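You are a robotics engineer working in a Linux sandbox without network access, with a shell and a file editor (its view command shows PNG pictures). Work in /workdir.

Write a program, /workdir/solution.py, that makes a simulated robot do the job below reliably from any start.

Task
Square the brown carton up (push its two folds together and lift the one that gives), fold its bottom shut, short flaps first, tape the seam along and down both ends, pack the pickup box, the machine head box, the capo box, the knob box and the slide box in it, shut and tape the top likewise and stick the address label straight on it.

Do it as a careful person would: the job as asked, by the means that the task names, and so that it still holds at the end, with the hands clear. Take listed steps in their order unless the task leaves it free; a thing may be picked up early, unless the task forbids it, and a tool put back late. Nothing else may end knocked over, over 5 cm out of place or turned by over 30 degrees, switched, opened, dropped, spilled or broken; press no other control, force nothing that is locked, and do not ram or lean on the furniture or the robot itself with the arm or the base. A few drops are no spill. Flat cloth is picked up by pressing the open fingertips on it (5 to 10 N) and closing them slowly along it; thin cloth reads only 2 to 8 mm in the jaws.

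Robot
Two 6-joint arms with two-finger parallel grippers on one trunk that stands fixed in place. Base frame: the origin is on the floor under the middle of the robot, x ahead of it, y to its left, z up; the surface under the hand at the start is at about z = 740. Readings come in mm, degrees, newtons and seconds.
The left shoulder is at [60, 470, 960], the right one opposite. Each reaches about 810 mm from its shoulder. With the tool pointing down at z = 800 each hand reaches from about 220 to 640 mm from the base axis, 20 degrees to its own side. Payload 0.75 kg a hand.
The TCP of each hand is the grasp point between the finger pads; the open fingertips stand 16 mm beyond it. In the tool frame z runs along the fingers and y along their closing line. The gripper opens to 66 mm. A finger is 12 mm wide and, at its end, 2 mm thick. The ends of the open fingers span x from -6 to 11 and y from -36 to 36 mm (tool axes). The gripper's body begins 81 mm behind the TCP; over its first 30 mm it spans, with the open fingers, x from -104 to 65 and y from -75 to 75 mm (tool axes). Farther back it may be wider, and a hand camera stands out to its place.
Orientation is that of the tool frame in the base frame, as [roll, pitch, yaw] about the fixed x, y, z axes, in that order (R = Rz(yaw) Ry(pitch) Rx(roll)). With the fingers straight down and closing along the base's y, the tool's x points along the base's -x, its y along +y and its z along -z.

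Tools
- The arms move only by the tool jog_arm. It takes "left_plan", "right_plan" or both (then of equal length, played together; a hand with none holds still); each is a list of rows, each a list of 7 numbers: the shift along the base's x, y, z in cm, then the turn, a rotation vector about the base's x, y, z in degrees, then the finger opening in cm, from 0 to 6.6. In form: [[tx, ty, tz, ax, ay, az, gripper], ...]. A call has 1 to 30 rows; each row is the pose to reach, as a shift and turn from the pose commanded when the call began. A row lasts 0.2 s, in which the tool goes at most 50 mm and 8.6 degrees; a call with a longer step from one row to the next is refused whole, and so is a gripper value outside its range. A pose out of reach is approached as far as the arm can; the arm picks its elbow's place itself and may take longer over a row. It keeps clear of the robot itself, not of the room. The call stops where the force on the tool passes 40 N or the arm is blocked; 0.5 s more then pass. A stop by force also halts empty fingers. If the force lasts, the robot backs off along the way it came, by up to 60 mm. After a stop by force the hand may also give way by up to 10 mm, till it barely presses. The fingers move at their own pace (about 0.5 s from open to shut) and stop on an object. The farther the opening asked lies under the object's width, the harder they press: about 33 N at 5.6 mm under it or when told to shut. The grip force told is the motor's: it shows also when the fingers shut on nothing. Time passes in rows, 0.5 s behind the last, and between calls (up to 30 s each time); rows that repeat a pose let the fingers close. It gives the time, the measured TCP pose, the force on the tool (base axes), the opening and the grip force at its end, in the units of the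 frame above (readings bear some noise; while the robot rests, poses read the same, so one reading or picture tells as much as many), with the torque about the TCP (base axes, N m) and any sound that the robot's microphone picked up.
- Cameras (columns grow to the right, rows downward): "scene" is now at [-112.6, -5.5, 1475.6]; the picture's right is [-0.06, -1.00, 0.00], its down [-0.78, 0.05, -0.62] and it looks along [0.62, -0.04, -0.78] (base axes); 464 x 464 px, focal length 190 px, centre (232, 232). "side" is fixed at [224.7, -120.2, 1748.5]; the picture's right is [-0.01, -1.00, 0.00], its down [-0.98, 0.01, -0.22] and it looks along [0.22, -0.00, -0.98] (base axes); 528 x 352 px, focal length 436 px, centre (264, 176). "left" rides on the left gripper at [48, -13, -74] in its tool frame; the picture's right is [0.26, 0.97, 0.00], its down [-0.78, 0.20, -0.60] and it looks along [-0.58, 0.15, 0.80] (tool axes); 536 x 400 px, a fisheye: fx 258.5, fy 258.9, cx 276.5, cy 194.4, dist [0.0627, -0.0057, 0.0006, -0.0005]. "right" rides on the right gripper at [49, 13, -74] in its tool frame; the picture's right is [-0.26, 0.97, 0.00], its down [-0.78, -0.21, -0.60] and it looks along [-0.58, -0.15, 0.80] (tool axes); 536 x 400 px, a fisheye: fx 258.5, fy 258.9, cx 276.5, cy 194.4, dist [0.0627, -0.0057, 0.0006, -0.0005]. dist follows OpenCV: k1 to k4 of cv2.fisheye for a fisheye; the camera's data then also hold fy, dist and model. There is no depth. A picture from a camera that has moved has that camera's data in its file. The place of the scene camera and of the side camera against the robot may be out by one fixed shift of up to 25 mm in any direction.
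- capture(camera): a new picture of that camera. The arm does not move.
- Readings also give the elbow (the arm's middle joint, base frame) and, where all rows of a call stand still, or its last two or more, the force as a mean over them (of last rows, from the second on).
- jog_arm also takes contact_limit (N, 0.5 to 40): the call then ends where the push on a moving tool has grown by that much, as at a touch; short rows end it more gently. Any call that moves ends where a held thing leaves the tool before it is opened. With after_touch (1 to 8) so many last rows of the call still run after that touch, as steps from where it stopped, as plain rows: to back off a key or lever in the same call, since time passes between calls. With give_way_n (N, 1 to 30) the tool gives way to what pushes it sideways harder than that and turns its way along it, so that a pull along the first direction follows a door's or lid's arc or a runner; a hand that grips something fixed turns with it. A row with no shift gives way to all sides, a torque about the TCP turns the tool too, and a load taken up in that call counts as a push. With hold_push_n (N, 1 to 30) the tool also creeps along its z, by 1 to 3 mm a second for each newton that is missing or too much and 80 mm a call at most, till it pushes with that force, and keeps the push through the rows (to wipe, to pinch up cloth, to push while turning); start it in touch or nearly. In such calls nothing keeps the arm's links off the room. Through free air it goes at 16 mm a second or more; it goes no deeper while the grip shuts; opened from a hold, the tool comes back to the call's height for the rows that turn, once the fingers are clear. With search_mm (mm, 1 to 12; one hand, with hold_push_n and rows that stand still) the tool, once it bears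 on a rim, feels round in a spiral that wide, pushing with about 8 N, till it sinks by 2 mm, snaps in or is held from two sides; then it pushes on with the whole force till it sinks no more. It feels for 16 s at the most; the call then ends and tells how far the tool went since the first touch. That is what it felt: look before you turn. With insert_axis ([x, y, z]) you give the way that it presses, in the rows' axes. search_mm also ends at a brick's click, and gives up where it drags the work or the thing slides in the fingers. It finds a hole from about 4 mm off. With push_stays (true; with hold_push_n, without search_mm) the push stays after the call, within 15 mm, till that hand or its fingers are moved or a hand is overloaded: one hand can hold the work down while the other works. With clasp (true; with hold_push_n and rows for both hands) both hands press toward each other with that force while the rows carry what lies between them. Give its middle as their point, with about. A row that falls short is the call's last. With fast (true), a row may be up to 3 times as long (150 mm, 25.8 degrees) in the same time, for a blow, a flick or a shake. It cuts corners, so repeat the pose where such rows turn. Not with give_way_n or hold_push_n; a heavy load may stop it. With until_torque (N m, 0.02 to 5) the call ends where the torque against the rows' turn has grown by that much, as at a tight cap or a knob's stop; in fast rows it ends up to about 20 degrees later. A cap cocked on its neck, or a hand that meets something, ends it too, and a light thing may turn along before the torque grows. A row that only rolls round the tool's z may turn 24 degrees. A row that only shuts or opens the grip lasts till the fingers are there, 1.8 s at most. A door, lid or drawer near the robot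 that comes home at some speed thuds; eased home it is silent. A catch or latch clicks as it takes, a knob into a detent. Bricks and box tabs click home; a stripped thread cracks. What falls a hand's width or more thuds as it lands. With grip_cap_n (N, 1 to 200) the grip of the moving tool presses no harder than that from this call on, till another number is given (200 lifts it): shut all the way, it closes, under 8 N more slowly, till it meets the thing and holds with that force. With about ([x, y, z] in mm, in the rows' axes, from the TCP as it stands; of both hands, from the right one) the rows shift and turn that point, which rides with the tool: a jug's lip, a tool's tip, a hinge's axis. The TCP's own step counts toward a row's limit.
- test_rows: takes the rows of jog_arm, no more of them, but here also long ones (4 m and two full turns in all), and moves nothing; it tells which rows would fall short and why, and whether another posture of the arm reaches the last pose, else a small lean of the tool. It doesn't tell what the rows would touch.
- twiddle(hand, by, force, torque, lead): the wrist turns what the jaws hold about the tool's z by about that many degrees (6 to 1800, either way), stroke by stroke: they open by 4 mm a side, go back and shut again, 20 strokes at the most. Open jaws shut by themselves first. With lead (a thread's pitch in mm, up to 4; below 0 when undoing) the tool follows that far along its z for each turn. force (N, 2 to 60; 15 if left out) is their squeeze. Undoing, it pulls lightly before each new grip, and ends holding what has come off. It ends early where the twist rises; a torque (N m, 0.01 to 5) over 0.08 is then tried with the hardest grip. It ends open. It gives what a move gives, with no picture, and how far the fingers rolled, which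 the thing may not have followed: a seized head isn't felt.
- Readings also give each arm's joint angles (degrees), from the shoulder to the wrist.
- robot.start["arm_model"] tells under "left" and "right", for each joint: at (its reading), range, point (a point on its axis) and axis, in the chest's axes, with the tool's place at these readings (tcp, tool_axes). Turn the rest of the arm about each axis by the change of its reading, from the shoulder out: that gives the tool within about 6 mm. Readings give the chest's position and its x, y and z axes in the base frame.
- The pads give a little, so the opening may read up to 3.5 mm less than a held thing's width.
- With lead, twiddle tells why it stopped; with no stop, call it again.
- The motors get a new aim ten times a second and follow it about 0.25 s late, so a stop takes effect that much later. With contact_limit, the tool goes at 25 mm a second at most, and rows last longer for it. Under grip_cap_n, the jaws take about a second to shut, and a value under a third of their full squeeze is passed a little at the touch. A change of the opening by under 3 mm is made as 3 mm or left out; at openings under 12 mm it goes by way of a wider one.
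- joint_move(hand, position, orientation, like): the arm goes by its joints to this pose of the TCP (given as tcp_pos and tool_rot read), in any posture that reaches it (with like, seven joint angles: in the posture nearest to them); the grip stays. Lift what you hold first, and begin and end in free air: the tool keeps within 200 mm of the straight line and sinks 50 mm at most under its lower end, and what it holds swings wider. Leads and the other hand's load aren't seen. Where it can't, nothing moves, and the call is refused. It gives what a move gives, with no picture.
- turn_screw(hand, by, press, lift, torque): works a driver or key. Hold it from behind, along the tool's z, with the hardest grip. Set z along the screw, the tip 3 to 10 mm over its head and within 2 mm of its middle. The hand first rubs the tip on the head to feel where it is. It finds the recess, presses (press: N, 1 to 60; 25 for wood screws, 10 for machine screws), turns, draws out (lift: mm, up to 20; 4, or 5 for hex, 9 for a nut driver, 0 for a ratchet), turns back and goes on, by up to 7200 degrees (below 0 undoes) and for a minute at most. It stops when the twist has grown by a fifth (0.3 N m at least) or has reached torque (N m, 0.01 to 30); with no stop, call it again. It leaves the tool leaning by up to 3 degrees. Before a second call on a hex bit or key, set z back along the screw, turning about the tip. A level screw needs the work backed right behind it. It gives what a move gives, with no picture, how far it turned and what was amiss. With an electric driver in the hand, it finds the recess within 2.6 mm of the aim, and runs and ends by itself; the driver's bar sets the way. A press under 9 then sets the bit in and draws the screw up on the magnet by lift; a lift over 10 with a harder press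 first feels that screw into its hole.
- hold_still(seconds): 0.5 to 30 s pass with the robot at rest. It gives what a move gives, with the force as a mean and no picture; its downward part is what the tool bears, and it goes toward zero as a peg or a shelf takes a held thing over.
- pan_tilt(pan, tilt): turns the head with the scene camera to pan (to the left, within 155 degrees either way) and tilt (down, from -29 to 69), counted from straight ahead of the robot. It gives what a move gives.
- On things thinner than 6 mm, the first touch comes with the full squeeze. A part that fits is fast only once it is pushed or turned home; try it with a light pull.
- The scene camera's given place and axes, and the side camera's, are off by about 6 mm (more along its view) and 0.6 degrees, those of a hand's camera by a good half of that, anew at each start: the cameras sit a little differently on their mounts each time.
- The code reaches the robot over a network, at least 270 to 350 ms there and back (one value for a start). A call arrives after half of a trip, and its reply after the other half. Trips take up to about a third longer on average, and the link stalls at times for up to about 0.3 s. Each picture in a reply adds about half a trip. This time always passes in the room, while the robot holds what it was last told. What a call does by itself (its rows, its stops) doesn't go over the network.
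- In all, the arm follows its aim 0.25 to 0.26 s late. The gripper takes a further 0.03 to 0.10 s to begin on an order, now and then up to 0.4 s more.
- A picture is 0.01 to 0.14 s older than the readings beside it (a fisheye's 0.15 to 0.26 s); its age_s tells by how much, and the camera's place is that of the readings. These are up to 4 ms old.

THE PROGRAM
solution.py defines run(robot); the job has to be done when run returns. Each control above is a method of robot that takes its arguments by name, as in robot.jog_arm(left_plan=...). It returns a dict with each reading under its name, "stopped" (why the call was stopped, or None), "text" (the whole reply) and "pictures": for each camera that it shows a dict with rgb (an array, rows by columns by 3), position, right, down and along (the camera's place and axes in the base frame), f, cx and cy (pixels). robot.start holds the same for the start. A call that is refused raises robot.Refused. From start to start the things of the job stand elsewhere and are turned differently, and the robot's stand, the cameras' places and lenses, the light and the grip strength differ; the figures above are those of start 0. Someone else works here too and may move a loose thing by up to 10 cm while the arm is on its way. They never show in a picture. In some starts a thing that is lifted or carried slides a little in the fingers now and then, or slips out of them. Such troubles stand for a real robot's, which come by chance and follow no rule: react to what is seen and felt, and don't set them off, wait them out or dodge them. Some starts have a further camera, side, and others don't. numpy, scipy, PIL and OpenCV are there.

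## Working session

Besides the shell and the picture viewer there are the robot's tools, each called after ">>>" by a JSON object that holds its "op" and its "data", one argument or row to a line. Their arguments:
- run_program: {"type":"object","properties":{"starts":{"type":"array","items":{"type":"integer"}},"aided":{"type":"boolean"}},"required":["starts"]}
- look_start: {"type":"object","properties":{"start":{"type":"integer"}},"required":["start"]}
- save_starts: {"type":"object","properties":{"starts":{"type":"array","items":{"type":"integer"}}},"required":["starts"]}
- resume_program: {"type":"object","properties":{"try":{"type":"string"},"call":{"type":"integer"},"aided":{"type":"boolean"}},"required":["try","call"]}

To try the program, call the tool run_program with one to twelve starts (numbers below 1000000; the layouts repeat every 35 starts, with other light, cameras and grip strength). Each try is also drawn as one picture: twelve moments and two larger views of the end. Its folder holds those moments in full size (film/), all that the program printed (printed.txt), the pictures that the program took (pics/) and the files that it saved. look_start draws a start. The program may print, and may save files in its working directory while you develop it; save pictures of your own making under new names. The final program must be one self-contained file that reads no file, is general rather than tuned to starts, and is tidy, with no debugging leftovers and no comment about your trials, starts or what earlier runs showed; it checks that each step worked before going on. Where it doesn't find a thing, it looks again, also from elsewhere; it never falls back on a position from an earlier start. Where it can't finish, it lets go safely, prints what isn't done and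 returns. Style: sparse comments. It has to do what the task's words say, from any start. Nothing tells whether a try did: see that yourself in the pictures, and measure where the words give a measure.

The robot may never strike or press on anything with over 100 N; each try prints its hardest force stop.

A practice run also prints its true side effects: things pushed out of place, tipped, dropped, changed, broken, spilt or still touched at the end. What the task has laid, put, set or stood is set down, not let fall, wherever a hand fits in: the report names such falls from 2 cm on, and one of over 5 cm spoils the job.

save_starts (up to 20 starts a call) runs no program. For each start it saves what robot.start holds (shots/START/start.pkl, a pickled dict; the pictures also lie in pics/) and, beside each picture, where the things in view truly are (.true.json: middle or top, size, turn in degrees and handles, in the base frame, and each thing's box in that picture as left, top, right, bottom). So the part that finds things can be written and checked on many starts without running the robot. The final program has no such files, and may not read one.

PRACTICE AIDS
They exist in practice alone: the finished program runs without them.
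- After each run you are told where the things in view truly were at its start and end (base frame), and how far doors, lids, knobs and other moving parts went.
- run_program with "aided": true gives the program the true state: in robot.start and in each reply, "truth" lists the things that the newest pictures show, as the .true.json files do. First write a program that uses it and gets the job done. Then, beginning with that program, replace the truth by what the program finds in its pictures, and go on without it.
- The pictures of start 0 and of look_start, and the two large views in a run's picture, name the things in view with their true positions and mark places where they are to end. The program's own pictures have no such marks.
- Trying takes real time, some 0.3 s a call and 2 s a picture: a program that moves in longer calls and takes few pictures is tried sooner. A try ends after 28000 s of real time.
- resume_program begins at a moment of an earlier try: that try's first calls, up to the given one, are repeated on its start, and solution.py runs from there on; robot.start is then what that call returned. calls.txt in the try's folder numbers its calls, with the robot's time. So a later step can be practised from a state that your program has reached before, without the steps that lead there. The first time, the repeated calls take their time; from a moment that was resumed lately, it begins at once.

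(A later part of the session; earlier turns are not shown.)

```bash
cd /workdir/dev; cat things.py plans.py
```

```text
# ---------------------------------------------------------------- the things

LONG, WIDE, HIGH, FLAP, CARD = 122.0, 82.0, 101.0, 82.0, 3.3
BOXES = {"pickup box": V(88, 52, 38), "machine head box": V(96, 52, 32), "capo box": V(78, 42, 26),
         "knob box": V(56, 40, 28), "slide box": V(72, 32, 32)}
LABEL, FEEDER = V(114, 76, 0), V(118, 120, 75)
ROLLER = V(141, -50, 0)
INWARD = (EX, -EX, EY, -EY)


class Carton:
    """Lying, its frame is on the table under the lowest wall and its open end is toward -y.
    Standing, its frame is in the middle of the upper rim. The flaps are those of the open end."""

    def __init__(self, frame, standing=False, skew=90.0, flaps=(0, 0, 0, 0), floored=False):
        self.frame, self.standing, self.skew, self.floored = frame, standing, skew, floored
        self.flaps = np.array(flaps, float)

    @property
    def rim(self):
        if self.standing:
            return self.frame
        return self.frame @ Pose((WIDE * cosd(self.skew), -HIGH / 2, CARD / 2 + WIDE * sind(self.skew)), Rx(90))

    def faces(self):
        """Walls and flaps as rectangles, in the base frame."""
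        across = WIDE * V(cosd(self.skew), sind(self.skew), 0)
        corner = lambda i, j: EX * LONG * i + across * j
        hinges = [(corner(-1, 1), corner(-1, -1)), (corner(1, -1), corner(1, 1)),
                  (corner(-1, -1), corner(1, -1)), (corner(1, 1), corner(-1, 1))]
        faces = []
        for k, (a, b) in enumerate(hinges):
            inward, drop = np.cross(EZ, unit(b - a)), EZ * (4 if k < 2 else 0)
            faces.append([a - drop, b - drop, b + drop - EZ * HIGH, a + drop - EZ * HIGH])
            for base, up, angle in ((-drop, EZ, self.flaps[k]), (drop - EZ * HIGH, -EZ, 90 * self.floored)):
                out = FLAP * (up * cosd(angle) + inward * sind(angle))
                faces.append([a + base, b + base, b + base + out, a + base + out])
        return self.rim @ np.array(faces)

    def block(self):
        points = self.frame.inv() @ self.faces().reshape(-1, 3)
        low, high = points.min(0), points.max(0)
        return self.frame @ Pose((low + high) / 2), high - low + 4


def on_flap(k, angle, radius, along=0.0, off=5.0):
    """A point over the outer face of a flap, in the rim's frame."""
    inward = INWARD[k]
    hinge = -inward * LONG - EZ * 4 + EY * along if k < 2 else -inward * WIDE + EX * along
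    return hinge + radius * (EZ * cosd(angle) + inward * sind(angle)) + off * (EZ * sind(angle) - inward * cosd(angle))


def gun_at(x, z, tilt):
    """The tape gun with its roller at a place over the seam, in the rim's frame."""
    R = np.stack([-EZ, EX, -EY], 1) @ Rz(-tilt)
    return Pose(V(x, 0, z) - R @ ROLLER, R)


# ---------------------------------------------------------------- plans: ways to do a move, each a list of legs

def inside(frame, plans):
    return [[[frame @ pose for pose in leg] for leg in plan] for plan in plans]


def stop_plans(flat):
    """Shut fingers stand on the table against the carton's left fold."""
    def plan(head, roll):
        at = lambda s, z, lean: resting(V(s - LONG, 0, z), pointing(head, lean, roll), 0)
        return [[at(-16, 70, 32), at(-16, 14, 32)], [at(-16, -5, 32), at(10, -5, 32)], [at(6, -5, 41)], [at(-25, 15, 38)]]
    return inside(flat, [plan(head, roll) for head in (0, -12, 12, -24, 24) for roll in (90, -90)])


def prise_plans(flat, squeeze):
    """Open fingers push the right fold in and lift it."""
    def plan(lean):
        at = lambda x, z: resting(V(x, 0, z), pointing(180, lean), 66)
        end = LONG + 2 * WIDE
        arc = lambda skew, more: at(LONG + 2 * WIDE * cosd(skew) - more, 2 * WIDE * sind(skew) - 6)
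        return [[at(end + 16, 70), at(end + 16, 14)], [at(end + 16, -4), at(end - 18, -3)],
                [at(end - squeeze + 8, 12), at(end - squeeze, 26), arc(18, squeeze), arc(30, squeeze - 12), arc(42, 20)],
                [arc(skew, 14) for skew in (56, 70, 85)], [arc(60, 0), arc(40, -10), arc(30, -40)]]
    return inside(flat, [plan(lean) for lean in (49, 45, 53)])


def cradle_plans(tube, skew):
    """Open fingers take the upper right edge, bring it upright and bear down on it."""
    def plan(head, roll):
        def at(angle, deep, down=0.0):
            R = pointing(180 + head, min(55, 90 - angle / 2), roll)
            return tip(V(LONG + 163 * cosd(angle), 0, CARD + 163 * sind(angle) - down) + R[:, 2] * deep, R)
        arc = [at(angle, 24, max(0, angle - 50) * 0.2) for angle in np.linspace(min(skew + 8, 88), 90, 5)]
        firm = arc[-1] + V(6, 0, -9)
        return [[at(skew, -30) + EZ * 50, at(skew, -25)], [at(skew, 15), *arc, firm],
                [firm + V(6, 0, 12), firm + V(18, 0, 24), firm + V(60, 0, 55)]]
    return inside(tube, [plan(head, roll) for head in (0, 8, -8) for roll in (90, -90)])


def crease_plans(tube):
    """Shut fingers fold the left short flap in, which then keeps the tube square."""
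    def plan(head, lean, roll):
        R = pointing(head, lean, roll)
        at = lambda a: tip(V(-LONG + 55 * sind(a) - 7 * cosd(a), 4 - HIGH / 2 - 55 * cosd(a) - 7 * sind(a), 80), R)
        return [[at(-25) + V(-35, 0, 70), at(-25) - EX * 15], [at(a) for a in (-15, 10, 35, 60, 80, 100, 118)],
                [at(80), at(40), at(5), at(-25) + V(-35, 0, 70)]]
    return inside(tube, [plan(head, lean, roll) for head in (55, 42, 65, 30) for lean in (68, 60)
                         for roll in (0, 90, -90, 180)])


def upend_plans(carton, goal):
    """Pinch the upper long flap of the lying carton and stand the carton on its other end."""
    middle = Pose((0, 0, -HIGH / 2))
    start, end = carton.rim @ middle, goal @ middle
    height = TABLE + (128 if carton.floored else 175)
    level = lambda pose, z: Pose(V(*pose.p[:2], z), pose.R)
    carry = [start + EZ * 25] + [level(start.toward(end, t), height) for t in (0.25, 0.5, 0.75)] + [end + EZ * 24, end + EZ * 10]

    def plan(slant, side):
        hold = Pose((WIDE * cosd(carton.skew), WIDE * sind(carton.skew), HIGH / 2 + 50),
                    axes(V(-sind(slant), 0, -cosd(slant)), y=EY * side))
        back = Pose((0, 0, -70))
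        return [[start @ hold @ back], [start @ hold], [pose @ hold for pose in carry], [end @ hold],
                [end @ hold + EZ * 75]]
    return [plan(slant, side) for slant in (0, 18, -18, 32, -32, 44) for side in (1, -1)]


def short_flap_plans(rim):
    """The upper of two open fingers folds the left short flap."""
    def plan(lean, roll):
        at = lambda a: finger(on_flap(0, a, 66 * cosd(lean) - 1, 20, 3), pointing(0, lean, roll), EZ)
        return [[at(-20) + EZ * 70, at(-20)], [at(a) for a in (0, 20, 40, 60, 75, 90)], [at(60), at(20) + V(-30, 0, 25)]]
    return inside(rim, [plan(lean, roll) for lean in (42, 38, 34) for roll in (90, -90)])


def wedge_plans(rim):
    """Open fingers fold the right short flap, then hold both down from the gap between them."""
    def plan(head, y):
        R = pointing(head, 0)
        at = lambda a: tip(on_flap(1, a, 66, y, 3) - EX * 34, R)
        return [[at(-24) + EZ * 45, at(-24)], [at(a) for a in (0, 20, 40, 60, 75, 90)],
                [tip(V(x, y, z), R) for x, z in ((12, -11), (-14, -13), (-3, -27))], [tip(V(10, y + 10, 95), R)]]
    return inside(rim, [plan(head, 44) for head in (90, -90)])


def near_flap_plans(rim, angle):
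    """One of two open fingers folds the near long flap and bears down on it."""
    def plan(head, lean):
        at = lambda a, r, roll: finger(on_flap(2, a, r, -80), Rx(roll) @ pointing(head, lean), EY)
        fold = [at(*key) for key in ((0, 64, 0), (20, 64, 5), (40, 64, 10), (60, 62, 15), (75, 60, 20), (90, 60, 24))]
        return [[at(angle - 28, 64, 0) + V(-45, 0, 25), at(angle - 28, 64, 0)], fold + [fold[-1] - EZ * 19],
                [fold[-1] + V(0, -15, 75)]]
    return inside(rim, [plan(head, lean) for head in (0, -10, 10, -20) for lean in (45, 38, 52)])


def far_flap_plans(rim, angle):
    """Shut fingers draw the far long flap down."""
    def plan(head, lean):
        R = pointing(head, lean, head - 90)
        at = lambda a: tip(on_flap(3, a, 62, -60, 6), R)
        return [[tip(V(-30, 110 - angle, 100), R), at(angle - 30)], [at(a) for a in (0, 20, 40, 60, 75, 90)] + [at(90) - EZ * 10],
                [at(70), at(35) + EZ * 20, tip(V(20, 70, 110), R)]]
    return inside(rim, [plan(head, lean) for head, lean in ((130, 25), (125, 30), (120, 35), (145, 25), (160, 30))])


def span_plans(rim):
    """Open fingers press both long flaps down across the seam."""
    def plan(head, lean, roll):
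        at = lambda z: tip(V(-75, 0, z), pointing(head, lean, roll))
        return [[at(100), at(72)], [at(30), at(-20)], [at(45)]]
    return inside(rim, [plan(head, lean, roll) for roll in (0, 180) for lean in (45, 38, 52) for head in (0, -10, 10)])


def steady_plans(rim):
    """Shut fingers bear on the carton's top beside the gun's way."""
    def plan(x, head, lean, roll):
        at = lambda z: tip(V(x, 60, z), pointing(head, lean, roll))
        return [[at(45)], [at(-18)], [at(60)]]
    return inside(rim, [plan(x, head, lean, roll) for x in (-60, -30) for head in (-50, -35, -65)
                        for lean in (55, 45) for roll in (90, -90, 0)])


TAPE_WAY = [[(165, 45, 12), (165, -48, 12)],
            [(138, -48, 12), (114, -48, 12), (114, 0, 12), (118, 14, 12), (118, 24, 12), (106, 24, 12), (102, 7, 12), (15, 6, 12)],
            [(-40, 6, 0), (-100, 6, -20), (-124, 6, -30), (-146, 5, -30), (-146, -10, -30), (-116, -12, -30), (-116, -50, -30)],
            [(-150, -50, -30), (-180, 0, -20), (-190, 70, 0)]]


def tape_plans(rim, hold):
    return inside(rim, [[[gun_at(*key) @ hold for key in leg] for leg in TAPE_WAY]])


def clasp_plans(arm, start, end):
    """One hand's part in a quarter turn between two hands that press on the end walls."""
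    def frame(t, z):
        return Pose(V(*(start.p + (end.p - start.p) * t)[:2], z), Rz(start.yaw + wrap(end.yaw - start.yaw) * t) @ Rx(-90 * t))
    height = TABLE + 166
    carry = [frame(0, start.p[2] + 18), frame(0.1, height - 8)] + [frame(t, height) for t in (0.3, 0.5, 0.7)]
    carry += [frame(0.9, height - 25), frame(1, end.p[2] + 15)]

    def plan(slant, bias, roll):
        up = Rx(bias + 45) @ EZ
        R = axes(EX * arm.side * cosd(slant) - up * sind(slant), x=-up) @ Rz(roll)
        hand = lambda off: tip(-EX * arm.side * (LONG + 2 + off + 3 * sind(slant)), R)
        first, last = frame(0, start.p[2]), frame(1, end.p[2])
        return [[first @ hand(30) + EZ * 40, first @ hand(18)], [first @ hand(-14)], [pose @ hand(-14) for pose in carry],
                [last @ hand(-14)], [last @ hand(20), last @ hand(45) + EZ * 40]]
    return [plan(slant, bias, roll) for bias in (0, 15, -15, 28, -28) for slant in (46, 52) for roll in (90, -90)]


def spread_plans(arm, rim):
    """Each hand bends one long flap outward from within."""
    k = 2 if arm.side > 0 else 3

    def plan(head, lean, roll):
        R = pointing(90 - 90 * arm.side + head, lean, roll)
        at = lambda a: tip(on_flap(k, a, 64, 12 * arm.side, -7), R)
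        return [[at(25) + EZ * 50, at(25)], [at(a) for a in (5, -15, -35, -52, -66)], [at(-30), at(5) + EZ * 50]]
    return inside(rim, [plan(head, lean, roll) for lean in (40, 30, 50) for head in (0, 15, -15) for roll in (90, -90, 0)])


def drag_plans(arm, start, end, x):
    """Fingertips press on the flat carton and take it along."""
    way = [start.toward(end, t) for t in (0.25, 0.5, 0.75, 1)]
    spot = V(x, 0, 9)
    lag = 7 * unit(end @ spot - start @ spot + EZ * 1e-6)

    def plan(head, lean, roll):
        R = pointing(heading((start @ spot + end @ spot) / 2 - arm.shoulder) + head, lean, roll)
        at = lambda frame, z: tip(frame @ spot + EZ * z, R)
        return [[at(start, 75), at(start, 15)], [at(start, -9)], [at(frame, -9) + lag for frame in way],
                [at(end, -6), at(end, 75)]]
    return [plan(head, lean, roll) for lean in (8, 16, 24) for head in (0, 30, -30) for roll in (0, 180)]


def box_holds(size, upright=False):
    """Ways to take a box, the plainest first: (tool in the box's frame before the fingers shut, and after)."""
    def hold(end, lean, roll, skew, tilt, along=0.0):
        R = pointing(0, lean, roll)
        after = tip(V(along + 8 * sind(lean), 0, size[2] / 2 - 17), R)
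        before = Pose((0, 0, 0), Rz(skew) @ Rx(tilt)) @ after + EZ * 28 * abs(sind(tilt))
        flip = place(0, 0, 0, end)
        return flip @ before, flip @ after
    if upright:
        return [hold(end, lean, 180, 0, 0, -min(16, size[0] / 2 - 18) - 8 * sind(lean))
                for lean in (0, 10, 18) for end in (0, 180)]
    keys = [(end, lean, roll, skew, tilt) for end in (0, 180) for lean in (0, 14, 28, 40, 50) for roll in (0, 180)
            for skew in (0, 12, -12, 24, -24, 36, -36) for tilt in (0, 14, -14)
            if size[1] / cosd(skew) / cosd(tilt) + 16 * abs(sind(skew)) + 20 * abs(sind(tilt)) < 58 and (lean < 45 or roll == 0)]
    return [hold(*key) for key in sorted(keys, key=lambda k: k[1] / 10 + abs(k[3]) / 5 + abs(k[4]) / 2 + k[2] / 400)]


def finger_balls(tool, opening):
    points = [(0, side * (opening / 2 + out), z) for side in (1, -1) for out, z in ((2, 10), (7, -8))]
    return np.column_stack([tool @ np.array(points), [5, 9] * 2])


def gun_plans(gun):
    def plan(lean):
        tool = gun @ Pose((-52, -18.4, 0), pointing(0, lean, 180))
        return [[tool + EZ * 100, tool + EZ * 50], [tool + EZ * 2], [tool + EZ * 80, tool + EZ * 150]]
    return [plan(lean) for lean in (48, 44, 53, 40)]


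def label_holds():
    return [tip(V(17 - LABEL[0] / 2, 0, 0), pointing(0, 63, roll) @ Ry(skew))
            for skew in (0, 15, -15, 30, -30) for roll in (90, -90)]


def peel_plan(label, hold):
    at = lambda back, z: label @ (hold + V(-back, 0, z))
    return [[at(70, 50), at(40, 3)], [at(0, 3)], [at(10, 6), at(60, 20), at(105, 40), at(115, 130)]]


def lay_plan(spot, hold):
    """The drooping label meets the carton with its free end first."""
    at = lambda ahead, z: spot @ (hold + V(ahead, 0, z))
    return [[at(27, 110), at(27, 80)], [at(27, 64), at(18, 50), at(8, 32), at(2, 16), at(0, 6)], [at(-18, 11), at(-50, 16), at(-90, 70)]]


def dab_plans(spot):
    """Shut fingertips press the label down, a strip at a time; a wipe would drag the carton along."""
    def plan(head, lean, roll):
        at = lambda x, z: tip(V(x, 0, z), pointing(head, lean, roll))
        dabs = lambda xs: [at(x, z) for x in xs for z in (12, -8, 12)]
        return [[at(75, 80), at(60, 30)], dabs((46, 30, 14)) + [at(0, 12), at(0, -8)],
                [at(0, 12)] + dabs((-14, -27, -39, -50, 52, 38, 22, 7)), [at(10, 80)]]
    return inside(spot, [plan(head, lean, roll) for head in (150, 180, 120) for lean in (30, 20, 40) for roll in (0, 90, -90)])
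```

```bash
cd /workdir/dev; cat job.py
```

```text
# ---------------------------------------------------------------- the job

WORK = place(378, -182, 0, -50)
GUN_BALLS = np.array([(25, 7, 0, 62), (141, -50, 0, 30), (90, -30, 0, 35), (-130, -18, 0, 20)], float)
STACKS = (("machine head box", "capo box", "knob box"), ("pickup box", "slide box"))


class Job:
    def __init__(self, robot):
        self.rig = Rig(robot)
        self.left, self.right = self.rig.arms
        self.room, self.eyes = self.rig.room, Eyes(self.rig)
        self.hold, self.packed = None, {}

    @property
    def carton(self):
        return self.eyes.carton

    def steps(self):
        return [("find the things", self.survey), ("make room", self.make_room), ("square the carton up", self.square),
                ("stand it bottom up", self.upend), ("fold the bottom shut", self.fold_shut), ("tape the bottom", self.tape),
                ("turn it on its side", self.turn_on_side), ("stand it upright", self.upend), ("spread the flaps", self.spread),
                ("pack the boxes", self.pack), ("fold the top shut", self.fold_shut), ("tape the top", self.tape),
                ("stick the label on", self.label)]

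    # -- small means

    def retry(self, action, times, failure):
        """Repeat an action till it tells that its aim is reached."""
        for attempt in range(times):
            try:
                if action(attempt):
                    return
            except Mishap as mishap:
                print("trying again:", mishap)
                log('MISHAP', mishap)
                self.draw_back()
        raise Trouble(failure)

    def draw_back(self):
        for arm in self.rig.arms:
            for way in (EZ * 70 - arm.aim.R[:, 2] * 40, EZ * 70, -arm.aim.R[:, 2] * 60):
                if arm.aim.p[2] < 1020 and arm.follow(dense([arm.aim, arm.aim + way])):
                    with suppress(Mishap):
                        self.rig.move({arm: arm.aim + way}, step=12)
                    break

    def stand_back(self, *arms):
        for arm in arms or self.rig.arms:
            eye = V(330, 190, 1090) if arm is self.left else V(330, -560, 1130)
            if np.linalg.norm(self.eyes.eye(arm) - eye) > 60 or arm.grip < 66:
                self.eyes.aim(arm, WORK @ V(0, 0, 830), [eye, eye + V(-30, 30 * arm.side, 20)])

    def together(self, ways, **options):
        """Both hands through their legs at once, whatever the legs' lengths."""
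        count = max(map(len, ways.values()))
        self.rig.move({arm: [way[min(k, len(way) - 1)] for k in range(count)] for arm, way in ways.items()}, **options)

    def heard(self):
        return re.findall(r"rip|snap", " ".join(self.rig.sounds))

    def survey(self):
        self.eyes.survey()

    # -- the small boxes

    def outline(self, pose, size, margin):
        """Balls along the middle of a box."""
        xs = np.linspace(-1, 1, 3) * (size[0] - size[1]) / 2
        return np.column_stack([pose @ (xs[:, None] * EX), np.full(3, size[1] * 0.65 + margin)])

    def spots(self, name, centre, zones=()):
        """Free places for a box on the table, the nearest to a point first."""
        size = self.eyes.sizes[name]
        gaps = gauge([block for other, block in self.room.items() if other not in ("table", "stand", name)] + list(zones))
        grid = [V(x, y, TABLE + size[2] / 2) for x in range(250, 600, 20) for y in range(-120, 480, 20)]
        for point in sorted(grid, key=lambda p: np.linalg.norm(p[:2] - centre)):
            for yaw in range(0, 360, 30):
                spot = place(*point, yaw)
                if gaps(self.outline(spot, size, 22)).min() > 0 and self.eyes.bare(self.outline(spot, size, 8)):
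                    yield spot

    def reachable(self, arm, tool, name, ignore=(), height=85):
        if not arm.postures(tool):
            return False
        return self.rig.rate(arm, [tool + EZ * height, tool], ("table", name, *ignore))[0] < 26

    def pickable(self, name, arm, holds, box=None):
        box, size = box or self.eyes.boxes[name], self.eyes.sizes[name]
        gaps = self.room.gauge(("table", name))
        for least in (3, -4):
            for before, after in holds:
                room = gaps(finger_balls(box @ before, min(66, size[1] + 24))).min()
                if room > least and (least > 0 or room <= 3) and self.reachable(arm, box @ before, name):
                    yield before, after

    def carry(self, name, arm, holds, goal, ignore=()):
        """Take a box and set it down where goal() tells. False where it is elsewhere than thought, or lost."""
        (before, after), size, rig = holds, self.eyes.sizes[name], self.rig
        opening, box = 66 if before.gap(after)[1] > 1 else min(66, size[1] + 24), self.eyes.boxes[name]
        rig.begin(arm, [[[box @ before + EZ * 85, box @ before]]], opening, ("table", name))
        rig.settle(arm)
        seen = self.eyes.look_at_box(name, arm)
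        if seen is None or seen.gap(box)[0] > 25 or seen.gap(box)[1] > 20:
            return False
        rig.move({arm: seen @ before + EZ * 32})
        rig.settle(arm)
        rig.move({arm: seen @ before}, step=8)
        if DRY: globals()["HELD"] = size[1]
        width = rig.fingers(arm, 0)
        note(self, 'gripped ' + name, arm)
        if not size[1] - 7 < width < size[1] + 6:
            rig.fingers(arm, 66)
            raise Mishap(f"the {name} isn't gripped")
        del self.room[name]
        arm.load, arm.cargo = 0.1, self.outline(after.inv(), size, 0)
        try:
            rig.move({arm: arm.aim + EZ * 100}, step=16, carrying=True)
            tool = goal() @ after
            rig.begin(arm, [[[tool + EZ * (935 - tool.p[2] if ignore else 70), tool + EZ * 20]]], None,
                      ("table", *ignore), carrying=True)
            rig.settle(arm)
            if arm.width < size[1] - 9:
                raise Mishap(f"the {name} slipped out")
            tool = goal(arm) @ self.eyes.box_in_hand(name, arm, after)
            rig.move({arm: tool + EZ * 22}, step=12, carrying=True)
            rig.settle(arm)
            note(self, 'over', arm)
            rig.move({arm: tool - EZ * 2}, step=5, carrying=True)
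            note(self, 'down', arm)
        finally:
            if arm.width < size[1] - 9 or arm.now.p[2] < TABLE + 110:
                arm.load, arm.cargo = 0.0, np.zeros((0, 4))
        self.eyes.put_box(name, arm.now @ after.inv())
        rig.fingers(arm, min(66, size[1] + 16))
        rig.move({arm: arm.aim + EZ * (935 - arm.aim.p[2] if ignore else 80)}, step=15)
        return True

    def relocate(self, name, centre, zones=(), suits=lambda spot: True):
        """Move a box to a free place on the table with whichever arm can."""
        box = self.eyes.boxes[name]
        spots = list(islice(filter(suits, self.spots(name, centre, zones)), 150))
        for arm in sorted(self.rig.arms, key=lambda a: np.linalg.norm(box.p - a.shoulder) - 120 * a.side):
            for holds in islice(self.pickable(name, arm, box_holds(self.eyes.sizes[name])), 8):
                spot = next((spot for spot in spots if self.reachable(arm, spot @ holds[1], name, height=70)), None)
                if spot is not None:
                    log('relocate', name, arm.name, box.p, spot.p, spot.yaw)
                    self.stand_back(self.rig.other(arm))
                    self.carry(name, arm, holds, lambda *_: spot)
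                    return True
        return False

    def clear(self, zones):
        def step(_):
            gaps = gauge(zones)
            inside = [(gaps(self.outline(box, self.eyes.sizes[name], 0)).min(), name) for name, box in self.eyes.boxes.items()]
            names = [name for gap, name in sorted(inside, reverse=True) if gap < 0]
            for name in names:
                if self.relocate(name, V(380, 260), zones) or self.relocate(name, V(290, 20)):
                    self.eyes.look_at_boxes()
                    return False
            return True
        self.retry(step, 16, "the boxes are in the carton's way")

    # -- squaring up

    def flat_spot(self):
        """A place for the flat carton, near to where it is, at which both hands can open it."""
        now, ignore = self.carton.frame, ("table", "carton", *BOXES)
        gaps = self.room.gauge(ignore + ("stand",))
        edge = np.array([(x, y, 5) for x in np.linspace(-LONG, LONG + 2 * WIDE, 9) for y in np.linspace(-133, 133, 7)])
        moved = lambda spot: np.linalg.norm(spot @ edge - now @ edge, axis=1).mean()
        spots = [now] + [place(x, y, TABLE, yaw) for x in range(370, 451, 20) for y in range(-250, 21, 15)
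                         for yaw in (np.clip(now.yaw, -100, -76), -88, -76)]
        best = (np.inf, None)
        for spot in sorted(spots, key=moved):
            cost = moved(spot) / 12 + (0 if spot is now else 4)
            if cost < best[0] and gaps(np.column_stack([spot @ edge, np.zeros(len(edge))])).min() > (0 if spot is now else 14):
                for arm, plans in ((self.left, stop_plans(spot)), (self.right, prise_plans(spot, 44)),
                                   (self.left, crease_plans(spot)),
                                   (self.right, upend_plans(Carton(spot, skew=86), WORK + EZ * 922))):
                    if cost < best[0]:
                        cost += self.rig.choose(arm, plans, ignore)[0]
                best = min(best, (cost, spot), key=lambda b: b[0])
        if best[1] is None:
            raise Trouble("there is no place to open the carton")
        log('flat spot', best[0], now.p, now.yaw, best[1].p, best[1].yaw)
        return best[1]

    def make_room(self):
        start, goal = self.carton.frame, self.flat_spot()
        zones = [(start.toward(goal, t) @ Pose((WIDE, 0, 0)), (440, 300, 200)) for t in np.linspace(0, 1, 5)]
        zones += [(goal @ Pose((-LONG - 70, -25, 0)), (170, 170, 200)), (WORK + EZ * TABLE, (350, 270, 200))]
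        self.clear(zones)

        def step(attempt):
            self.stand_back()
            now = self.eyes.look_at_carton().frame
            gap, twist = now.gap(goal)
            if gap < 12 + 3 * attempt and twist < 5 + attempt:
                return True
            self.drag(now, goal, twist > 4 + attempt)
        self.retry(step, 7, "the flat carton doesn't slide")

    def drag(self, start, goal, turning):
        rig, ignore = self.rig, ("table", "carton")
        goal = start.toward(goal, min(1, 35 / max(start.gap(goal)[1], 1)))
        plans = {self.left: drag_plans(self.left, start, goal, -70), self.right: drag_plans(self.right, start, goal, 190)}
        if not turning or any(rig.choose(arm, plans[arm], ignore)[1] is None for arm in plans):
            middle = V(WIDE, 0, 0)
            plans = {self.right: drag_plans(self.right, start, start + (goal @ middle - start @ middle), WIDE)}
        legs = {arm: rig.begin(arm, plans[arm], 40, ignore) for arm in plans}
        for k, step in enumerate((20, 5, 8, 12)):
            rig.move({arm: legs[arm][k] for arm in legs}, step=step)

    def square(self):
        def step(attempt):
            self.stand_back()
            skew = self.eyes.look_at_carton().skew
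            if skew > 78:
                return True
            self.prise(attempt) if skew < 22 else self.crease()
        self.retry(step, 8, "the carton doesn't square up")

    def set_stop(self, plans, grip):
        """The left hand's stop and the right hand's start, both from a close look."""
        rig, ignore = self.rig, ("table", "carton")
        for first in (True, False):
            frame = self.carton.frame
            stop = rig.begin(self.left, stop_plans(frame), 0, ignore)
            legs = rig.begin(self.right, plans(frame), grip, ignore)
            rig.settle(*rig.arms)
            if first and self.eyes.look_at_carton().frame.gap(frame)[0] < 1.5:
                break
        rig.move({self.left: stop[0][1], self.right: legs[0][1]}, step=12)
        rig.settle(*rig.arms)
        return stop, legs

    def prise(self, attempt):
        rig, left, right = self.rig, self.left, self.right
        stop, (_, touch, lift, swing, leave) = self.set_stop(lambda frame: prise_plans(frame, 44 + 4 * min(attempt, 3)), 66)
        rig.move({left: stop[1], right: touch}, step=4)
        note(self, 'touch', left, right)
        rig.move({right: lift}, step=4)
        note(self, 'lifted', left, right)
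        if (right.now.p - right.aim.p) @ self.carton.frame.R[:, 0] < 30:
            self.together({left: stop[2], right: swing}, step=8)
            note(self, 'swung', left, right)
            self.carton.skew = 42.0
        else:
            leave = lift[::-1] + [touch[0] + EZ * 10]
        rig.move({right: leave}, step=10)
        rig.move({left: [stop[3][0], stop[0][0]], right: [right.aim + EZ * 15, right.aim + EZ * 60]}, step=12)

    def crease(self):
        rig, left, right = self.rig, self.left, self.right
        stop, (_, cradle, leave) = self.set_stop(lambda frame: cradle_plans(frame, self.carton.skew), 45)
        rig.move({left: [stop[1][0], stop[2][0]]}, step=4)
        rig.move({right: cradle}, step=6)
        note(self, 'cradled', left, right)
        rig.move({left: [stop[3][0], stop[3][0] + EZ * 60]}, step=10)
        self.eyes.expect(skew=90)
        rig.begin(left, crease_plans(self.carton.frame), 0, ("carton",))
        rig.settle(left)
        tube = self.eyes.look_at_carton()
        if abs(tube.skew - 90) < 12:
            near, fold, back = rig.begin(left, crease_plans(tube.frame), 0, ("carton",))
            rig.move({left: near + fold}, step=8)
            note(self, 'creased', left, right)
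            rig.move({left: back}, step=12)
            self.eyes.expect(skew=86, flaps=(50, 0, 0, 0))
        rig.move({right: leave}, step=5)

    # -- turning it

    def upend(self):
        rig, arm = self.rig, self.right

        def step(_):
            self.stand_back()
            carton = self.eyes.look_at_carton()
            if carton.standing:
                return True
            goal = WORK + EZ * (TABLE + HIGH + (CARD / 2 if carton.floored else FLAP - 1))
            _, (pinch,), carry, (down,), leave = rig.begin(arm, upend_plans(carton, goal), 34, ("carton",))
            rig.settle(arm)
            rig.move({arm: pinch}, step=10)
            if not 0.5 < rig.fingers(arm, 0) < 7 and not DRY:
                rig.fingers(arm, 34)
                rig.move({arm: pinch @ Pose((0, 0, -70))})
                return False
            arm.load = 0.1
            rig.move({arm: carry}, step=10, swing=4)
            note(self, 'upended', arm)
            rig.move({arm: down - EZ * 2}, step=4)
            arm.load = 0.0
            rig.fingers(arm, 34)
            self.eyes.expect(frame=goal, standing=True)
            rig.move({arm: leave}, step=12)
        self.retry(step, 4, "the carton isn't stood on end")

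    def turn_on_side(self):
        rig = self.rig

        def step(_):
            self.stand_back()
            carton = self.eyes.look_at_carton()
            if not carton.standing:
                return True
            goal = place(425, -175, TABLE, -68)
            start, end = carton.frame - EZ * 64, goal + EZ * (WIDE + 2) + goal.R[:, 1] * (HIGH / 2 - 64)
            legs = {arm: rig.begin(arm, clasp_plans(arm, start, end), 0, ("carton",)) for arm in rig.arms}
            rig.move({arm: legs[arm][0][1] for arm in legs})
            rig.settle(*rig.arms)
            for k, size in ((1, 6), (2, 10), (3, 4)):
                rig.move({arm: legs[arm][k] for arm in legs}, step=size, swing=4)
                note(self, f'clasp{k}', *rig.arms)
            along = goal.R[:, 0]
            drift = {arm: (arm.now.p - arm.aim.p) - along * ((arm.now.p - arm.aim.p) @ along) for arm in legs}
            rig.move({arm: [arm.aim + drift[arm]] + [pose + drift[arm] for pose in legs[arm][4]] for arm in legs}, step=5)
            self.eyes.expect(frame=goal, standing=False, flaps=(0, 0, 0, 0), floored=True)
        self.retry(step, 4, "the carton isn't turned over")

    # -- flaps

    def spread(self):
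        rig = self.rig

        def step(_):
            self.stand_back()
            carton = self.eyes.look_at_carton()
            if carton.flaps[2:].max() < -14:
                return True
            legs = {arm: rig.begin(arm, spread_plans(arm, carton.frame), 0, ("carton",)) for arm in rig.arms}
            rig.settle(*rig.arms)
            for k in range(3):
                rig.move({arm: legs[arm][k] for arm in legs}, step=8)
                note(self, f'spread{k}', *rig.arms)
            self.eyes.expect(flaps=(0, 0, -28, -28))
        self.retry(step, 4, "the flaps don't stay open")

    def fold_shut(self):
        def step(_):
            self.stand_back()
            carton = self.eyes.look_at_carton()
            if carton.flaps[2:].min() > 40:
                return True
            if carton.flaps[2] < 30:
                self.fold_short_and_near()
            self.fold_far()
        self.retry(step, 4, "the flaps don't stay folded")

    def fold_short_and_near(self):
        rig, left, right, carton = self.rig, self.left, self.right, self.carton
        first = rig.begin(left, short_flap_plans(carton.frame), 66, ("carton",))
        second = rig.begin(right, wedge_plans(carton.frame), 66, ("carton",))
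        rig.settle(left, right)
        if carton.flaps[0] > 25:
            rig.move({left: [first[1][1] + EZ * 50] + first[1][2:]}, step=8)
            rig.move({right: second[0][1:] + second[1]}, step=8)
        else:
            rig.move({left: first[0][1:] + first[1], right: second[0][1:] + second[1]}, step=8)
        note(self, 'short flaps', left, right)
        rig.move({right: second[2]}, step=5)
        note(self, 'wedge', left, right)
        rig.move({left: first[2]}, step=12)
        self.eyes.expect(flaps=(90, 90, *carton.flaps[2:]))
        rig.begin(left, near_flap_plans(carton.frame, carton.flaps[2]), 66, ("carton",))
        carton = self.eyes.look_at_carton()
        if carton.flaps[:2].min() < 72:
            raise Mishap("a short flap has sprung up")

    def fold_far(self):
        rig, left, right = self.rig, self.left, self.right
        near, fold, leave = rig.begin(left, near_flap_plans(self.carton.frame, self.carton.flaps[2]), 66, ("carton",))
        rig.move({left: near[1:] + fold}, step=8)
        note(self, 'near flap', left, right)
        rig.move({right: right.aim + V(0, 0, max(0, self.carton.frame.p[2] + 112 - right.aim.p[2]))}, step=12)
        self.eyes.expect(flaps=(90, 90, 90, self.carton.flaps[3]))
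        carton = self.eyes.look_at_carton()
        near, fold, back = rig.begin(right, far_flap_plans(carton.frame, carton.flaps[3]), 0, ("carton",))
        rig.move({right: near[1:] + fold}, step=6)
        note(self, 'far flap', left, right)
        rig.move({right: back}, step=12)
        rig.move({left: leave}, step=8)
        self.eyes.expect(flaps=(90, 90, 50, 50))

    # -- taping

    def fetch_gun(self):
        rig, arm = self.rig, self.right

        def step(_):
            gun = self.eyes.gun
            near, grip, lift = rig.begin(arm, gun_plans(gun), 55, ("gun", "table"))
            rig.settle(arm)
            if self.eyes.look_at_gun().gap(gun)[0] > 20:
                return False
            near, grip, lift = rig.begin(arm, gun_plans(self.eyes.gun), 55, ("gun", "table"))
            rig.move({arm: near[1]})
            rig.settle(arm)
            rig.move({arm: grip}, step=10)
            if not 15 < rig.fingers(arm, 0) < 45 and not DRY:
                rig.fingers(arm, 55)
                raise Mishap("the tape gun isn't gripped")
            note(self, 'gun gripped', arm)
            del self.room["gun"], self.room["gun handle"]
            self.hold, arm.load = self.eyes.gun.inv() @ arm.now, 0.5
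            rig.move({arm: lift}, step=10)
            arm.cargo = np.column_stack([self.hold.inv() @ GUN_BALLS[:, :3], GUN_BALLS[:, 3]])
            return True
        self.retry(step, 5, "the tape gun isn't picked up")

    def return_gun(self):
        rig, arm = self.rig, self.right
        tool = self.eyes.gun_home @ self.hold
        rig.begin(arm, [[[tool + EZ * 120, tool]]], None, ("table",))
        rig.move({arm: tool + EZ * 25})
        rig.settle(arm)
        rig.move({arm: tool - EZ * 3}, step=4)
        arm.load, arm.cargo, self.hold = 0.0, np.zeros((0, 4)), None
        rig.fingers(arm, 55)
        rig.move({arm: tool + EZ * 100})
        self.eyes.put_gun(self.eyes.gun_home)

    def tape(self):
        self.fetch_gun()
        self.retry(self.run_tape, 3, "the tape doesn't stick")
        self.return_gun()

    def run_tape(self, _):
        rig, left, right, eyes = self.rig, self.left, self.right, self.eyes
        way = lambda: tape_plans(self.carton.frame, self.hold)
        rig.begin(right, way(), None, ("carton",))
        self.hold = eyes.gun_in_hand(right, self.hold)
        eyes.look_at_carton()
        near, press, leave = rig.begin(left, span_plans(self.carton.frame), 66, ("carton",))
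        rig.settle(left)
        rig.move({left: near[1:] + press}, step=8)
        note(self, 'span', left)
        eyes.expect(flaps=(90, 90, 90, 90))
        if eyes.look_at_carton().flaps[2:].min() < 75:
            raise Mishap("the long flaps aren't pressed down")
        near, first, second, off = way()[0]
        rig.move({right: near}, step=15)
        rig.settle(right)
        rig.sounds.clear()
        for pose in first: rig.move({right: pose}, step=5, swing=2.5); note(self, 'tape', right, roller=True)
        rig.move({left: leave}, step=8)
        ahead = np.vstack([right.balls(q) for q in right.follow(dense([right.aim] + second + off))[::3]])
        rig.begin(left, steady_plans(self.carton.frame), 0, ("carton",), ahead)
        eyes.look_at_carton()
        _, press, leave = rig.begin(left, steady_plans(self.carton.frame), 0, ("carton",), ahead)
        rig.move({left: press}, step=6)
        note(self, 'steady', left)
        _, _, second, off = way()[0]
        for pose in second: rig.move({right: pose}, step=5, swing=2.5); note(self, 'tape', right, roller=True)
        for pose in off: rig.move({right: pose}, step=8); note(self, 'off', right, roller=True)
        rig.move({left: leave}, step=10)
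        self.stand_back(left)
        return DRY or "snap" in self.heard()

    # -- packing

    def pack(self):
        for name in BOXES:
            self.retry(lambda _: self.pack_box(name), 8, f"the {name} isn't packed")

    def pack_box(self, name):
        eyes, arm = self.eyes, self.right
        eyes.look_at_boxes()
        size, side = eyes.sizes[name], int(name in STACKS[1])
        floor = sum(eyes.sizes[other][2] for other in STACKS[side] if other in self.packed)

        def goal(watcher=None, hold=None):
            if watcher:
                eyes.look_at_carton()
            return self.carton.frame @ place((2 * side - 1) * (40 + min(16, size[0] / 2 - 18)), 0,
                                             6 - HIGH + floor + size[2] / 2, end + 180 * (1 - side))

        def ways(box=None):
            for holds in self.pickable(name, arm, box_holds(size, True), box):
                yield holds, 0 if holds[1].p[0] < 0 else 180

        for holds, end in ways():
            if self.reachable(arm, goal() @ holds[1], name, ("carton",), 150):
                self.stand_back(self.left)
                if self.carry(name, arm, holds, goal, ("carton",)):
                    self.packed[name] = eyes.boxes.pop(name)
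                    del self.room[name]
                    return True
                return False
        centre = V(290, 10)
        if not self.relocate(name, centre, suits=lambda spot: spot.p[1] < 110 and any(ways(spot))):
            other = min(set(eyes.boxes) - {name}, key=lambda n: np.linalg.norm(eyes.boxes[n].p[:2] - centre), default=None)
            if other is None or not self.relocate(other, V(380, 280)):
                raise Trouble(f"the {name} is out of reach")

    # -- the label

    def label(self):
        rig, left, right, eyes = self.rig, self.left, self.right, self.eyes
        self.stand_back()
        spot = lambda: self.carton.frame @ Pose((0, -WIDE / 2, CARD / 2))
        eyes.look_at_carton()
        cost = lambda hold: (rig.choose(left, [peel_plan(eyes.label, hold)], ("feeder",))[0]
                             + rig.choose(left, [lay_plan(spot(), hold)], ("carton",))[0] + hold.gap(label_holds()[0])[0])
        hold = min(label_holds(), key=cost)
        near, pinch, peel = rig.begin(left, [peel_plan(eyes.label, hold)], 30, ("feeder",))
        rig.move({left: near[1]}, step=10)
        rig.settle(left)
        rig.move({left: pinch}, step=8)
        rig.fingers(left, 0)
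        rig.move({left: peel}, step=6)
        near, lay, leave = rig.begin(left, [lay_plan(spot(), hold)], None, ("carton",))
        _, first, second, away = rig.begin(right, dab_plans(spot()), 0, ("carton",))
        rig.move({left: near[1]})
        rig.settle(left, right)
        rig.move({left: lay}, step=6)
        note(self, 'laid', left)
        rig.move({right: first}, step=7)
        rig.fingers(left, 14)
        rig.move({left: leave}, step=5)
        rig.move({right: second + away}, step=7)
        self.stand_back()
        note(self, 'label', left)
```

```bash
cd /workdir/dev; cat stub.py aid.py dry.py
```

```text
from contextlib import suppress
from itertools import islice
def note(job,tag,*arms,roller=False):
    rig=job.rig; F=job.carton.frame; x=''
    if roller: x=f"roller{F.inv()@(job.right.now@job.hold.inv()@ROLLER)} {job.heard().count('rip')}rip {'snap'*('snap' in job.heard())}"
    log(f"{tag} t{rig.reply['clock']:.0f}",*[f"{a.name[0]} e{F.R.T@(a.now.p-a.aim.p)} F{F.R.T@a.force} w{a.width:.0f}" for a in arms],x,'|',re.sub(r' (bw|rw)=[-0-9.]*','',cstate(rig.reply)))
class Eyes:
    def __init__(s,rig): s.rig=rig; s.room=rig.room; s.boxes={}; s.sizes=dict(BOXES); s.T={}
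    def see(s,*cams):
        if DRY: s.T=truth(s.rig.robot.start); return s.T
        s.T={}
        for c in cams: s.T.update(truth(s.rig.robot.capture(camera=c)))
        return s.T
    def eye(s,arm): return arm.aim@CAMT[arm.name].p
    def aim(s,arm,target,eyes):
        sight=Pose(CAMT[arm.name].p,axes(V(-0.3,0.08*arm.side,0.95),x=EX))
        s.rig.begin(arm,[[[Pose(e,axes(target-e,x=-EZ)@Rz(r))@sight.inv()]] for e in eyes for r in (0,30,-30,60,-60,90,-90,135,-135,180)],66)
    def survey(s):
        cal20(s.rig); T=s.see('scene','side'); s.room['back']=(Pose((800,-100,850)),(260,1400,220))
        s.look_at_boxes(True); t=T['address label']; s.label=place(*t['centre'],t['yaw']+90); s.room['feeder']=(s.label@Pose((14,0,-37)),(142,120,76))
        t=T['brown carton inside']; s.carton=Carton(place(*t['top'][:2],TABLE,t['yaw'])@Pose((0,44,0)),skew=2); s.expect()
        s.gun_home=place(584,-495,769,7); s.put_gun(s.gun_home)
    def put_gun(s,g): s.gun=g; s.room['gun']=(g@Pose((25,7,0)),(108,108,58)); s.room['gun handle']=(g@Pose((0,-25,0)),(306,44,32))
    def look_at_gun(s):
        t=s.see('right').get('red tape gun')
        if t and not DRY: s.put_gun(place(*t['centre'],t['yaw']))
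        return s.gun
    def gun_in_hand(s,arm,hold):
        if DRY: return Pose(hold.p,hold.R@Ry(0))
        g=s.see('right')['red tape gun']; T=arm.now.inv(); a,b=T@V(*g['centre']),T@V(*g['handles'][0])
        d=a-b; d[1]=0; x=unit(d); Rm=np.stack([x,-EY,np.cross(x,-EY)],1); h=Pose(b+x*93.5-EY*18.4,Rm).inv(); log('hold',h.p,h.gap(hold)); return h
    def put_box(s,n,p): p=place(*p.p[:2],TABLE+s.sizes[n][2]/2,p.yaw); s.boxes[n]=p; s.room[n]=(p,s.sizes[n])
    def look_at_boxes(s,first=False):
        if DRY and not first: return
        T=s.see('side')
        for n in BOXES if first else s.boxes:
            if n in T: s.put_box(n,place(*T[n]['centre'],T[n]['yaw']))
    def look_at_box(s,n,arm):
        t=s.see(arm.name).get(n)
        if t and not DRY: old=s.boxes[n].yaw; s.put_box(n,place(*t['centre'],old+wrap(t['yaw']-old,180)))
        return s.boxes[n]
    def box_in_hand(s,n,arm,hold): return hold
    def bare(s,b): return b[:,0].min()>275 and b[:,0].max()<600 and b[:,1].max()<340
    def expect(s,**k):
        for a,v in k.items(): setattr(s.carton,a,np.array(v,float) if a=='flaps' else v)
        s.room['carton']=s.carton.block()
    def look_at_carton(s):
        c=s.carton
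        if not DRY:
            T=s.see('scene','side'); t=T['brown carton inside']; g=lambda n,d: T.get('brown carton '+n,{}).get('now',d)
            skew=g('left wall',g('right wall',180-g('back wall',180-c.skew)))
            yaw=t['yaw']; z=t['top'][2]; st=z>900 or z<760; G=place(*t['top'][:2],TABLE,yaw)
            fl=('left','right','front','back')
            if st: fr=G@Pose((82*cosd(skew),0,182 if z>900 else 102.7))
            else: fr=G@Pose((0,-44 if c.floored else 44,0))
            if c.floored and st: fl=('left','right','back','front')
            c=s.carton=Carton(fr,st,skew,[g(f"{n} {'top' if c.floored else 'bottom'} flap",a) for n,a in zip(fl,c.flaps)],c.floored)
            log('  look',fr.p,round(yaw),st,skew,c.flaps)
        s.expect(); return c
def run(robot):
    robot=Counted(robot)
    job=restore(robot) if CKPT else Job(robot)
    steps=job.steps()
    for k in range(getattr(job,'next',0),min(len(steps),LAST+1)):
        log('=====',k,steps[k][0],'t',job.rig.reply['clock'],'call',robot.n); steps[k][1]()
        job.next=k+1; checkpoint(str(k+1),job,robot)

import pickle
np.set_printoptions(precision=1,suppress=True,linewidth=200)
def truth(r): return {t['name']:t for t in r.get('truth',[])}
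def cstate(r):
    T=truth(r); s=''
    c=T.get('brown carton')
    if c: s+=f"C{[int(x) for x in c['centre']]} yaw{c['yaw']:.0f} tilt{c['tilt']} "
    for n,t in sorted(T.items()):
        if 'now' in t and 'carton' in n: s+=''.join(w[0] for w in n.split()[2:])+f"={t['now']:g} "
    return s
def log(*a):
    with open('log.txt','a') as f: print(*a,file=f)
def show(rig,tag,*arms):
    log(f"{tag} t{rig.reply['clock']:.0f}",*[f"{a.name[0]}{a.now.p} e{a.now.p-a.aim.p} F{a.force} w{a.width}" for a in arms],'|',cstate(rig.reply), *[l for l in rig.reply['text'].split('\n') if 'sound' in l or 'heard' in l])
def snap(rig,*cams):
    for c in cams: r=rig.robot.capture(camera=c)
    return r
def goto(rig,goals,grip=None):
    for a,p in goals.items():
        q=a.ik(p,a.q)
        if q is None: raise Trouble(f'{a.name} no ik {p.p}')
        rig.travel(a,q,grip)
CAMT={'left':Pose(V(48,-13,-74),axes(V(-0.58,0.15,0.80),x=V(0.26,0.97,0))),'right':Pose(V(49,13,-74),axes(V(-0.58,-0.15,0.80),x=V(-0.26,0.97,0)))}
def look(h,target,along,dist,up):
    return Pose(target-unit(along)*dist,axes(along,y=np.asarray(up,float)))@CAMT[h].inv()
import io, base64
class Counted:
    def __init__(s,robot,n=0): s._r=robot; s.n=n; s.start=robot.start; s.Refused=robot.Refused
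    def __getattr__(s,k):
        f=getattr(s._r,k)
        def g(**kw):
            s.n+=1
            return f(**kw)
        return g
def checkpoint(name,obj,robot):
    class P(pickle.Pickler):
        def persistent_id(s,o):
            if o is robot: return 'robot'
            if isinstance(o,type) and globals().get(o.__name__) is o and o.__module__==Pose.__module__: return o.__name__
            if isinstance(o,np.ndarray) and o.dtype==np.uint8 and o.size>50000: return 'none'
    with open(f'ck_{name}.pkl','wb') as f:
        pickle.dump(robot.n,f); P(f).dump(obj)
    log('CHECKPOINT',name,robot.n)
def restore(robot):
    class U(pickle.Unpickler):
        def persistent_load(s,k): return robot if k=='robot' else None if k=='none' else globals()[k]
    f=io.BytesIO(base64.b64decode(CKPT)); robot.n=pickle.load(f)
    o=U(f).load(); rig=getattr(o,'rig',o)
    return o
def cal20(rig):
    L,R=rig.arms
    L.offset,L.shift=V(0.31,0.33,-0.47,-1.32,-0.31,-1.17),V(-3.56,-1.61,-0.31)
    R.offset,R.shift=V(0.95,-0.05,0.29,-3.31,1.71,2.29),V(6.71,3.86,0.81)
def view(arm,target,along,dist,zmin=800,avoid=()):
    """feasible pose whose camera sits at target-along*dist and looks roughly at target"""
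    best=None
    for extra in (0,40,80,120,160,220):
      for roll in range(-180,180,20):
        for ax in (0,15,30,-15):
          for ay in (0,20,-20):
            P=look(arm.name,target,along,dist+extra,EZ if abs(unit(along)[2])<0.95 else EX)
            C=P@CAMT[arm.name]; C=C@Pose((0,0,0),Rz(roll)@Rx(-ax)@Ry(ay)); P=C@CAMT[arm.name].inv()
            pts=P@np.array([[0,36,16],[0,-36,16],[65,0,-62],[-104,0,-100],[-104,0,-150],[0,75,-81],[0,-75,-81],[0,0,-200.]])
            if pts[:,2].min()<zmin: continue
            q=arm.ik(P,arm.q)
            if q is None or np.any(q<Q_LOW+5) or np.any(q>Q_HIGH-5): continue
            if any(clearance(arm.balls(q),b)<10 for b in avoid): continue
            cost=extra*0.5+abs(roll)*0.2+abs(ax)+abs(ay)+np.abs(q-arm.q).max()*0.1
            if best is None or cost<best[0]: best=(cost,P)
      if best: return best[1]
    raise Trouble('no view')
def start_for(arm,poses):
    ok=[q for q in arm.postures(poses[0]) if arm.follow(dense(poses),q) is not None]
    return min(ok,key=lambda q:np.abs(q-arm.q).max(),default=None)
DRY=False
def why(rig,arm,poses,ignore=()):
    poses=dense(poses)
    if not arm.postures(poses[0]): print('no posture; wrist dist',np.linalg.norm(poses[0].p-poses[0].R[:,2]*HAND-arm.shoulder))
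    for first in arm.postures(poses[0]):
        path=arm.follow(poses,first)
        if path is None: print('cannot follow from',first); continue
        Q=np.array(path); gaps={}
        for n in rig.room:
            if n in ignore: continue
            g=gauge([rig.room[n]]); gaps[n]=round(min(g(arm.balls(q)).min() for q in path))
        o=rig.other(arm); gaps['arm']=round(min(clearance(arm.balls(q),o.balls(o.q)) for q in path))
        print(Q[0],Q[-1],'slack',round(min((Q-Q_LOW).min(),(Q_HIGH-Q).min())),'jerk',round(np.abs(np.diff(Q,axis=0)).max(initial=0)),{k:g for k,g in gaps.items() if g<25})
# dry run of solution.py against a kinematic mock: dry.py [start] 
import sys,os,pickle,json,runpy,numpy as np
from scipy.spatial.transform import Rotation
n=int(sys.argv[1]) if len(sys.argv)>1 else 20
os.makedirs('/tmp/dry',exist_ok=True); os.chdir('/tmp/dry')
if os.path.exists('log.txt'): os.remove('log.txt')
M=runpy.run_path('/workdir/solution.py'); G=M['run'].__globals__
G['DRY']=True
start=pickle.load(open(f'/workdir/shots/{n}/start.pkl','rb'))
T={}
for c in start['pictures']:
    for t in json.load(open(f'/workdir/shots/{n}/pics/000_{c}.true.json'))['things']: T[t['name']]=t
start['truth']=list(T.values())
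class Refused(Exception): pass
class Mock:
    Refused=Refused
    def __init__(s):
        s.start=start; s.last=dict(start); s.arms={h:G['Arm'](h,start) for h in ('left','right')}
        if G.get('CKPT'):
            o=G['restore'](G['Counted'](s)); rig=getattr(o,'rig',o); s.arms={a.name:a for a in rig.arms}; s.last=dict(rig.reply); s.start=s.last
        for a in s.arms.values(): a.cargo=np.zeros((0,4)); a.offset=np.zeros(6); a.shift=np.zeros(3)
    def out(s):
        r=dict(s.last); r['stopped']=None; r['text']=''; r['pictures']={}; return r
    def set(s,a,pose,near):
        q=a.ik(pose,near)
        if q is None: q=near
        a.way=np.clip(a.way+(q-a.__dict__.get('qc',q))/0.15,-1,1); a.qc=q
        a.sent=pose; a.q=q; q=q-a.lead(q,a.way); p=a.fk(q)
        s.last[a.name+'_joint angles']=np.insert(q,2,0).tolist(); s.last[a.name+'_tcp_pos']=p.p.tolist(); s.last[a.name+'_tool_rot']=Rotation.from_matrix(p.R).as_euler('xyz',degrees=True).tolist()
    def jog_arm(s,left_plan=None,right_plan=None,**kw):
        for h,plan in (('left',left_plan),('right',right_plan)):
            if plan is None: continue
            a=s.arms[h]; base=a.sent; prev=base; s.last['clock']+=0.2*len(plan)
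            for r in plan:
                pose=G['Pose'](base.p+np.array(r[:3])*10,G['turn'](r[3:6])@base.R); d,an=prev.gap(pose)
                if (d>50 or an>8.6) and not kw.get('fast'): raise Refused(f'{h} step {d:.0f} {an:.1f}')
                prev=pose; s.set(a,pose,a.q)
            c=G['clearance'](*[b.balls(b.q) for b in s.arms.values()])
            if c<15: print('arms close',round(c),h,a.fk(a.q).p)
            s.last[h+'_gripper_width']=plan[-1][6]*10 or G.get('HELD',0)
        s.last['clock']+=0.9
        return s.out()
    def joint_move(s,hand,position,orientation,like=None):
        a=s.arms[hand]; s.set(a,G['Pose'](position,Rotation.from_euler('xyz',orientation,degrees=True).as_matrix()),np.array(like)[[0,1,3,4,5,6]] if like else a.q); return s.out()
    def hold_still(s,seconds): return s.out()
    def pan_tilt(s,**k): return s.out()
    def capture(s,camera): return {'pictures':{camera:start['pictures'][camera]},'truth':s.last['truth'],'text':'','stopped':None}
m=Mock(); M['run'](m); print('dry ok, clock',round(m.last['clock']))
```

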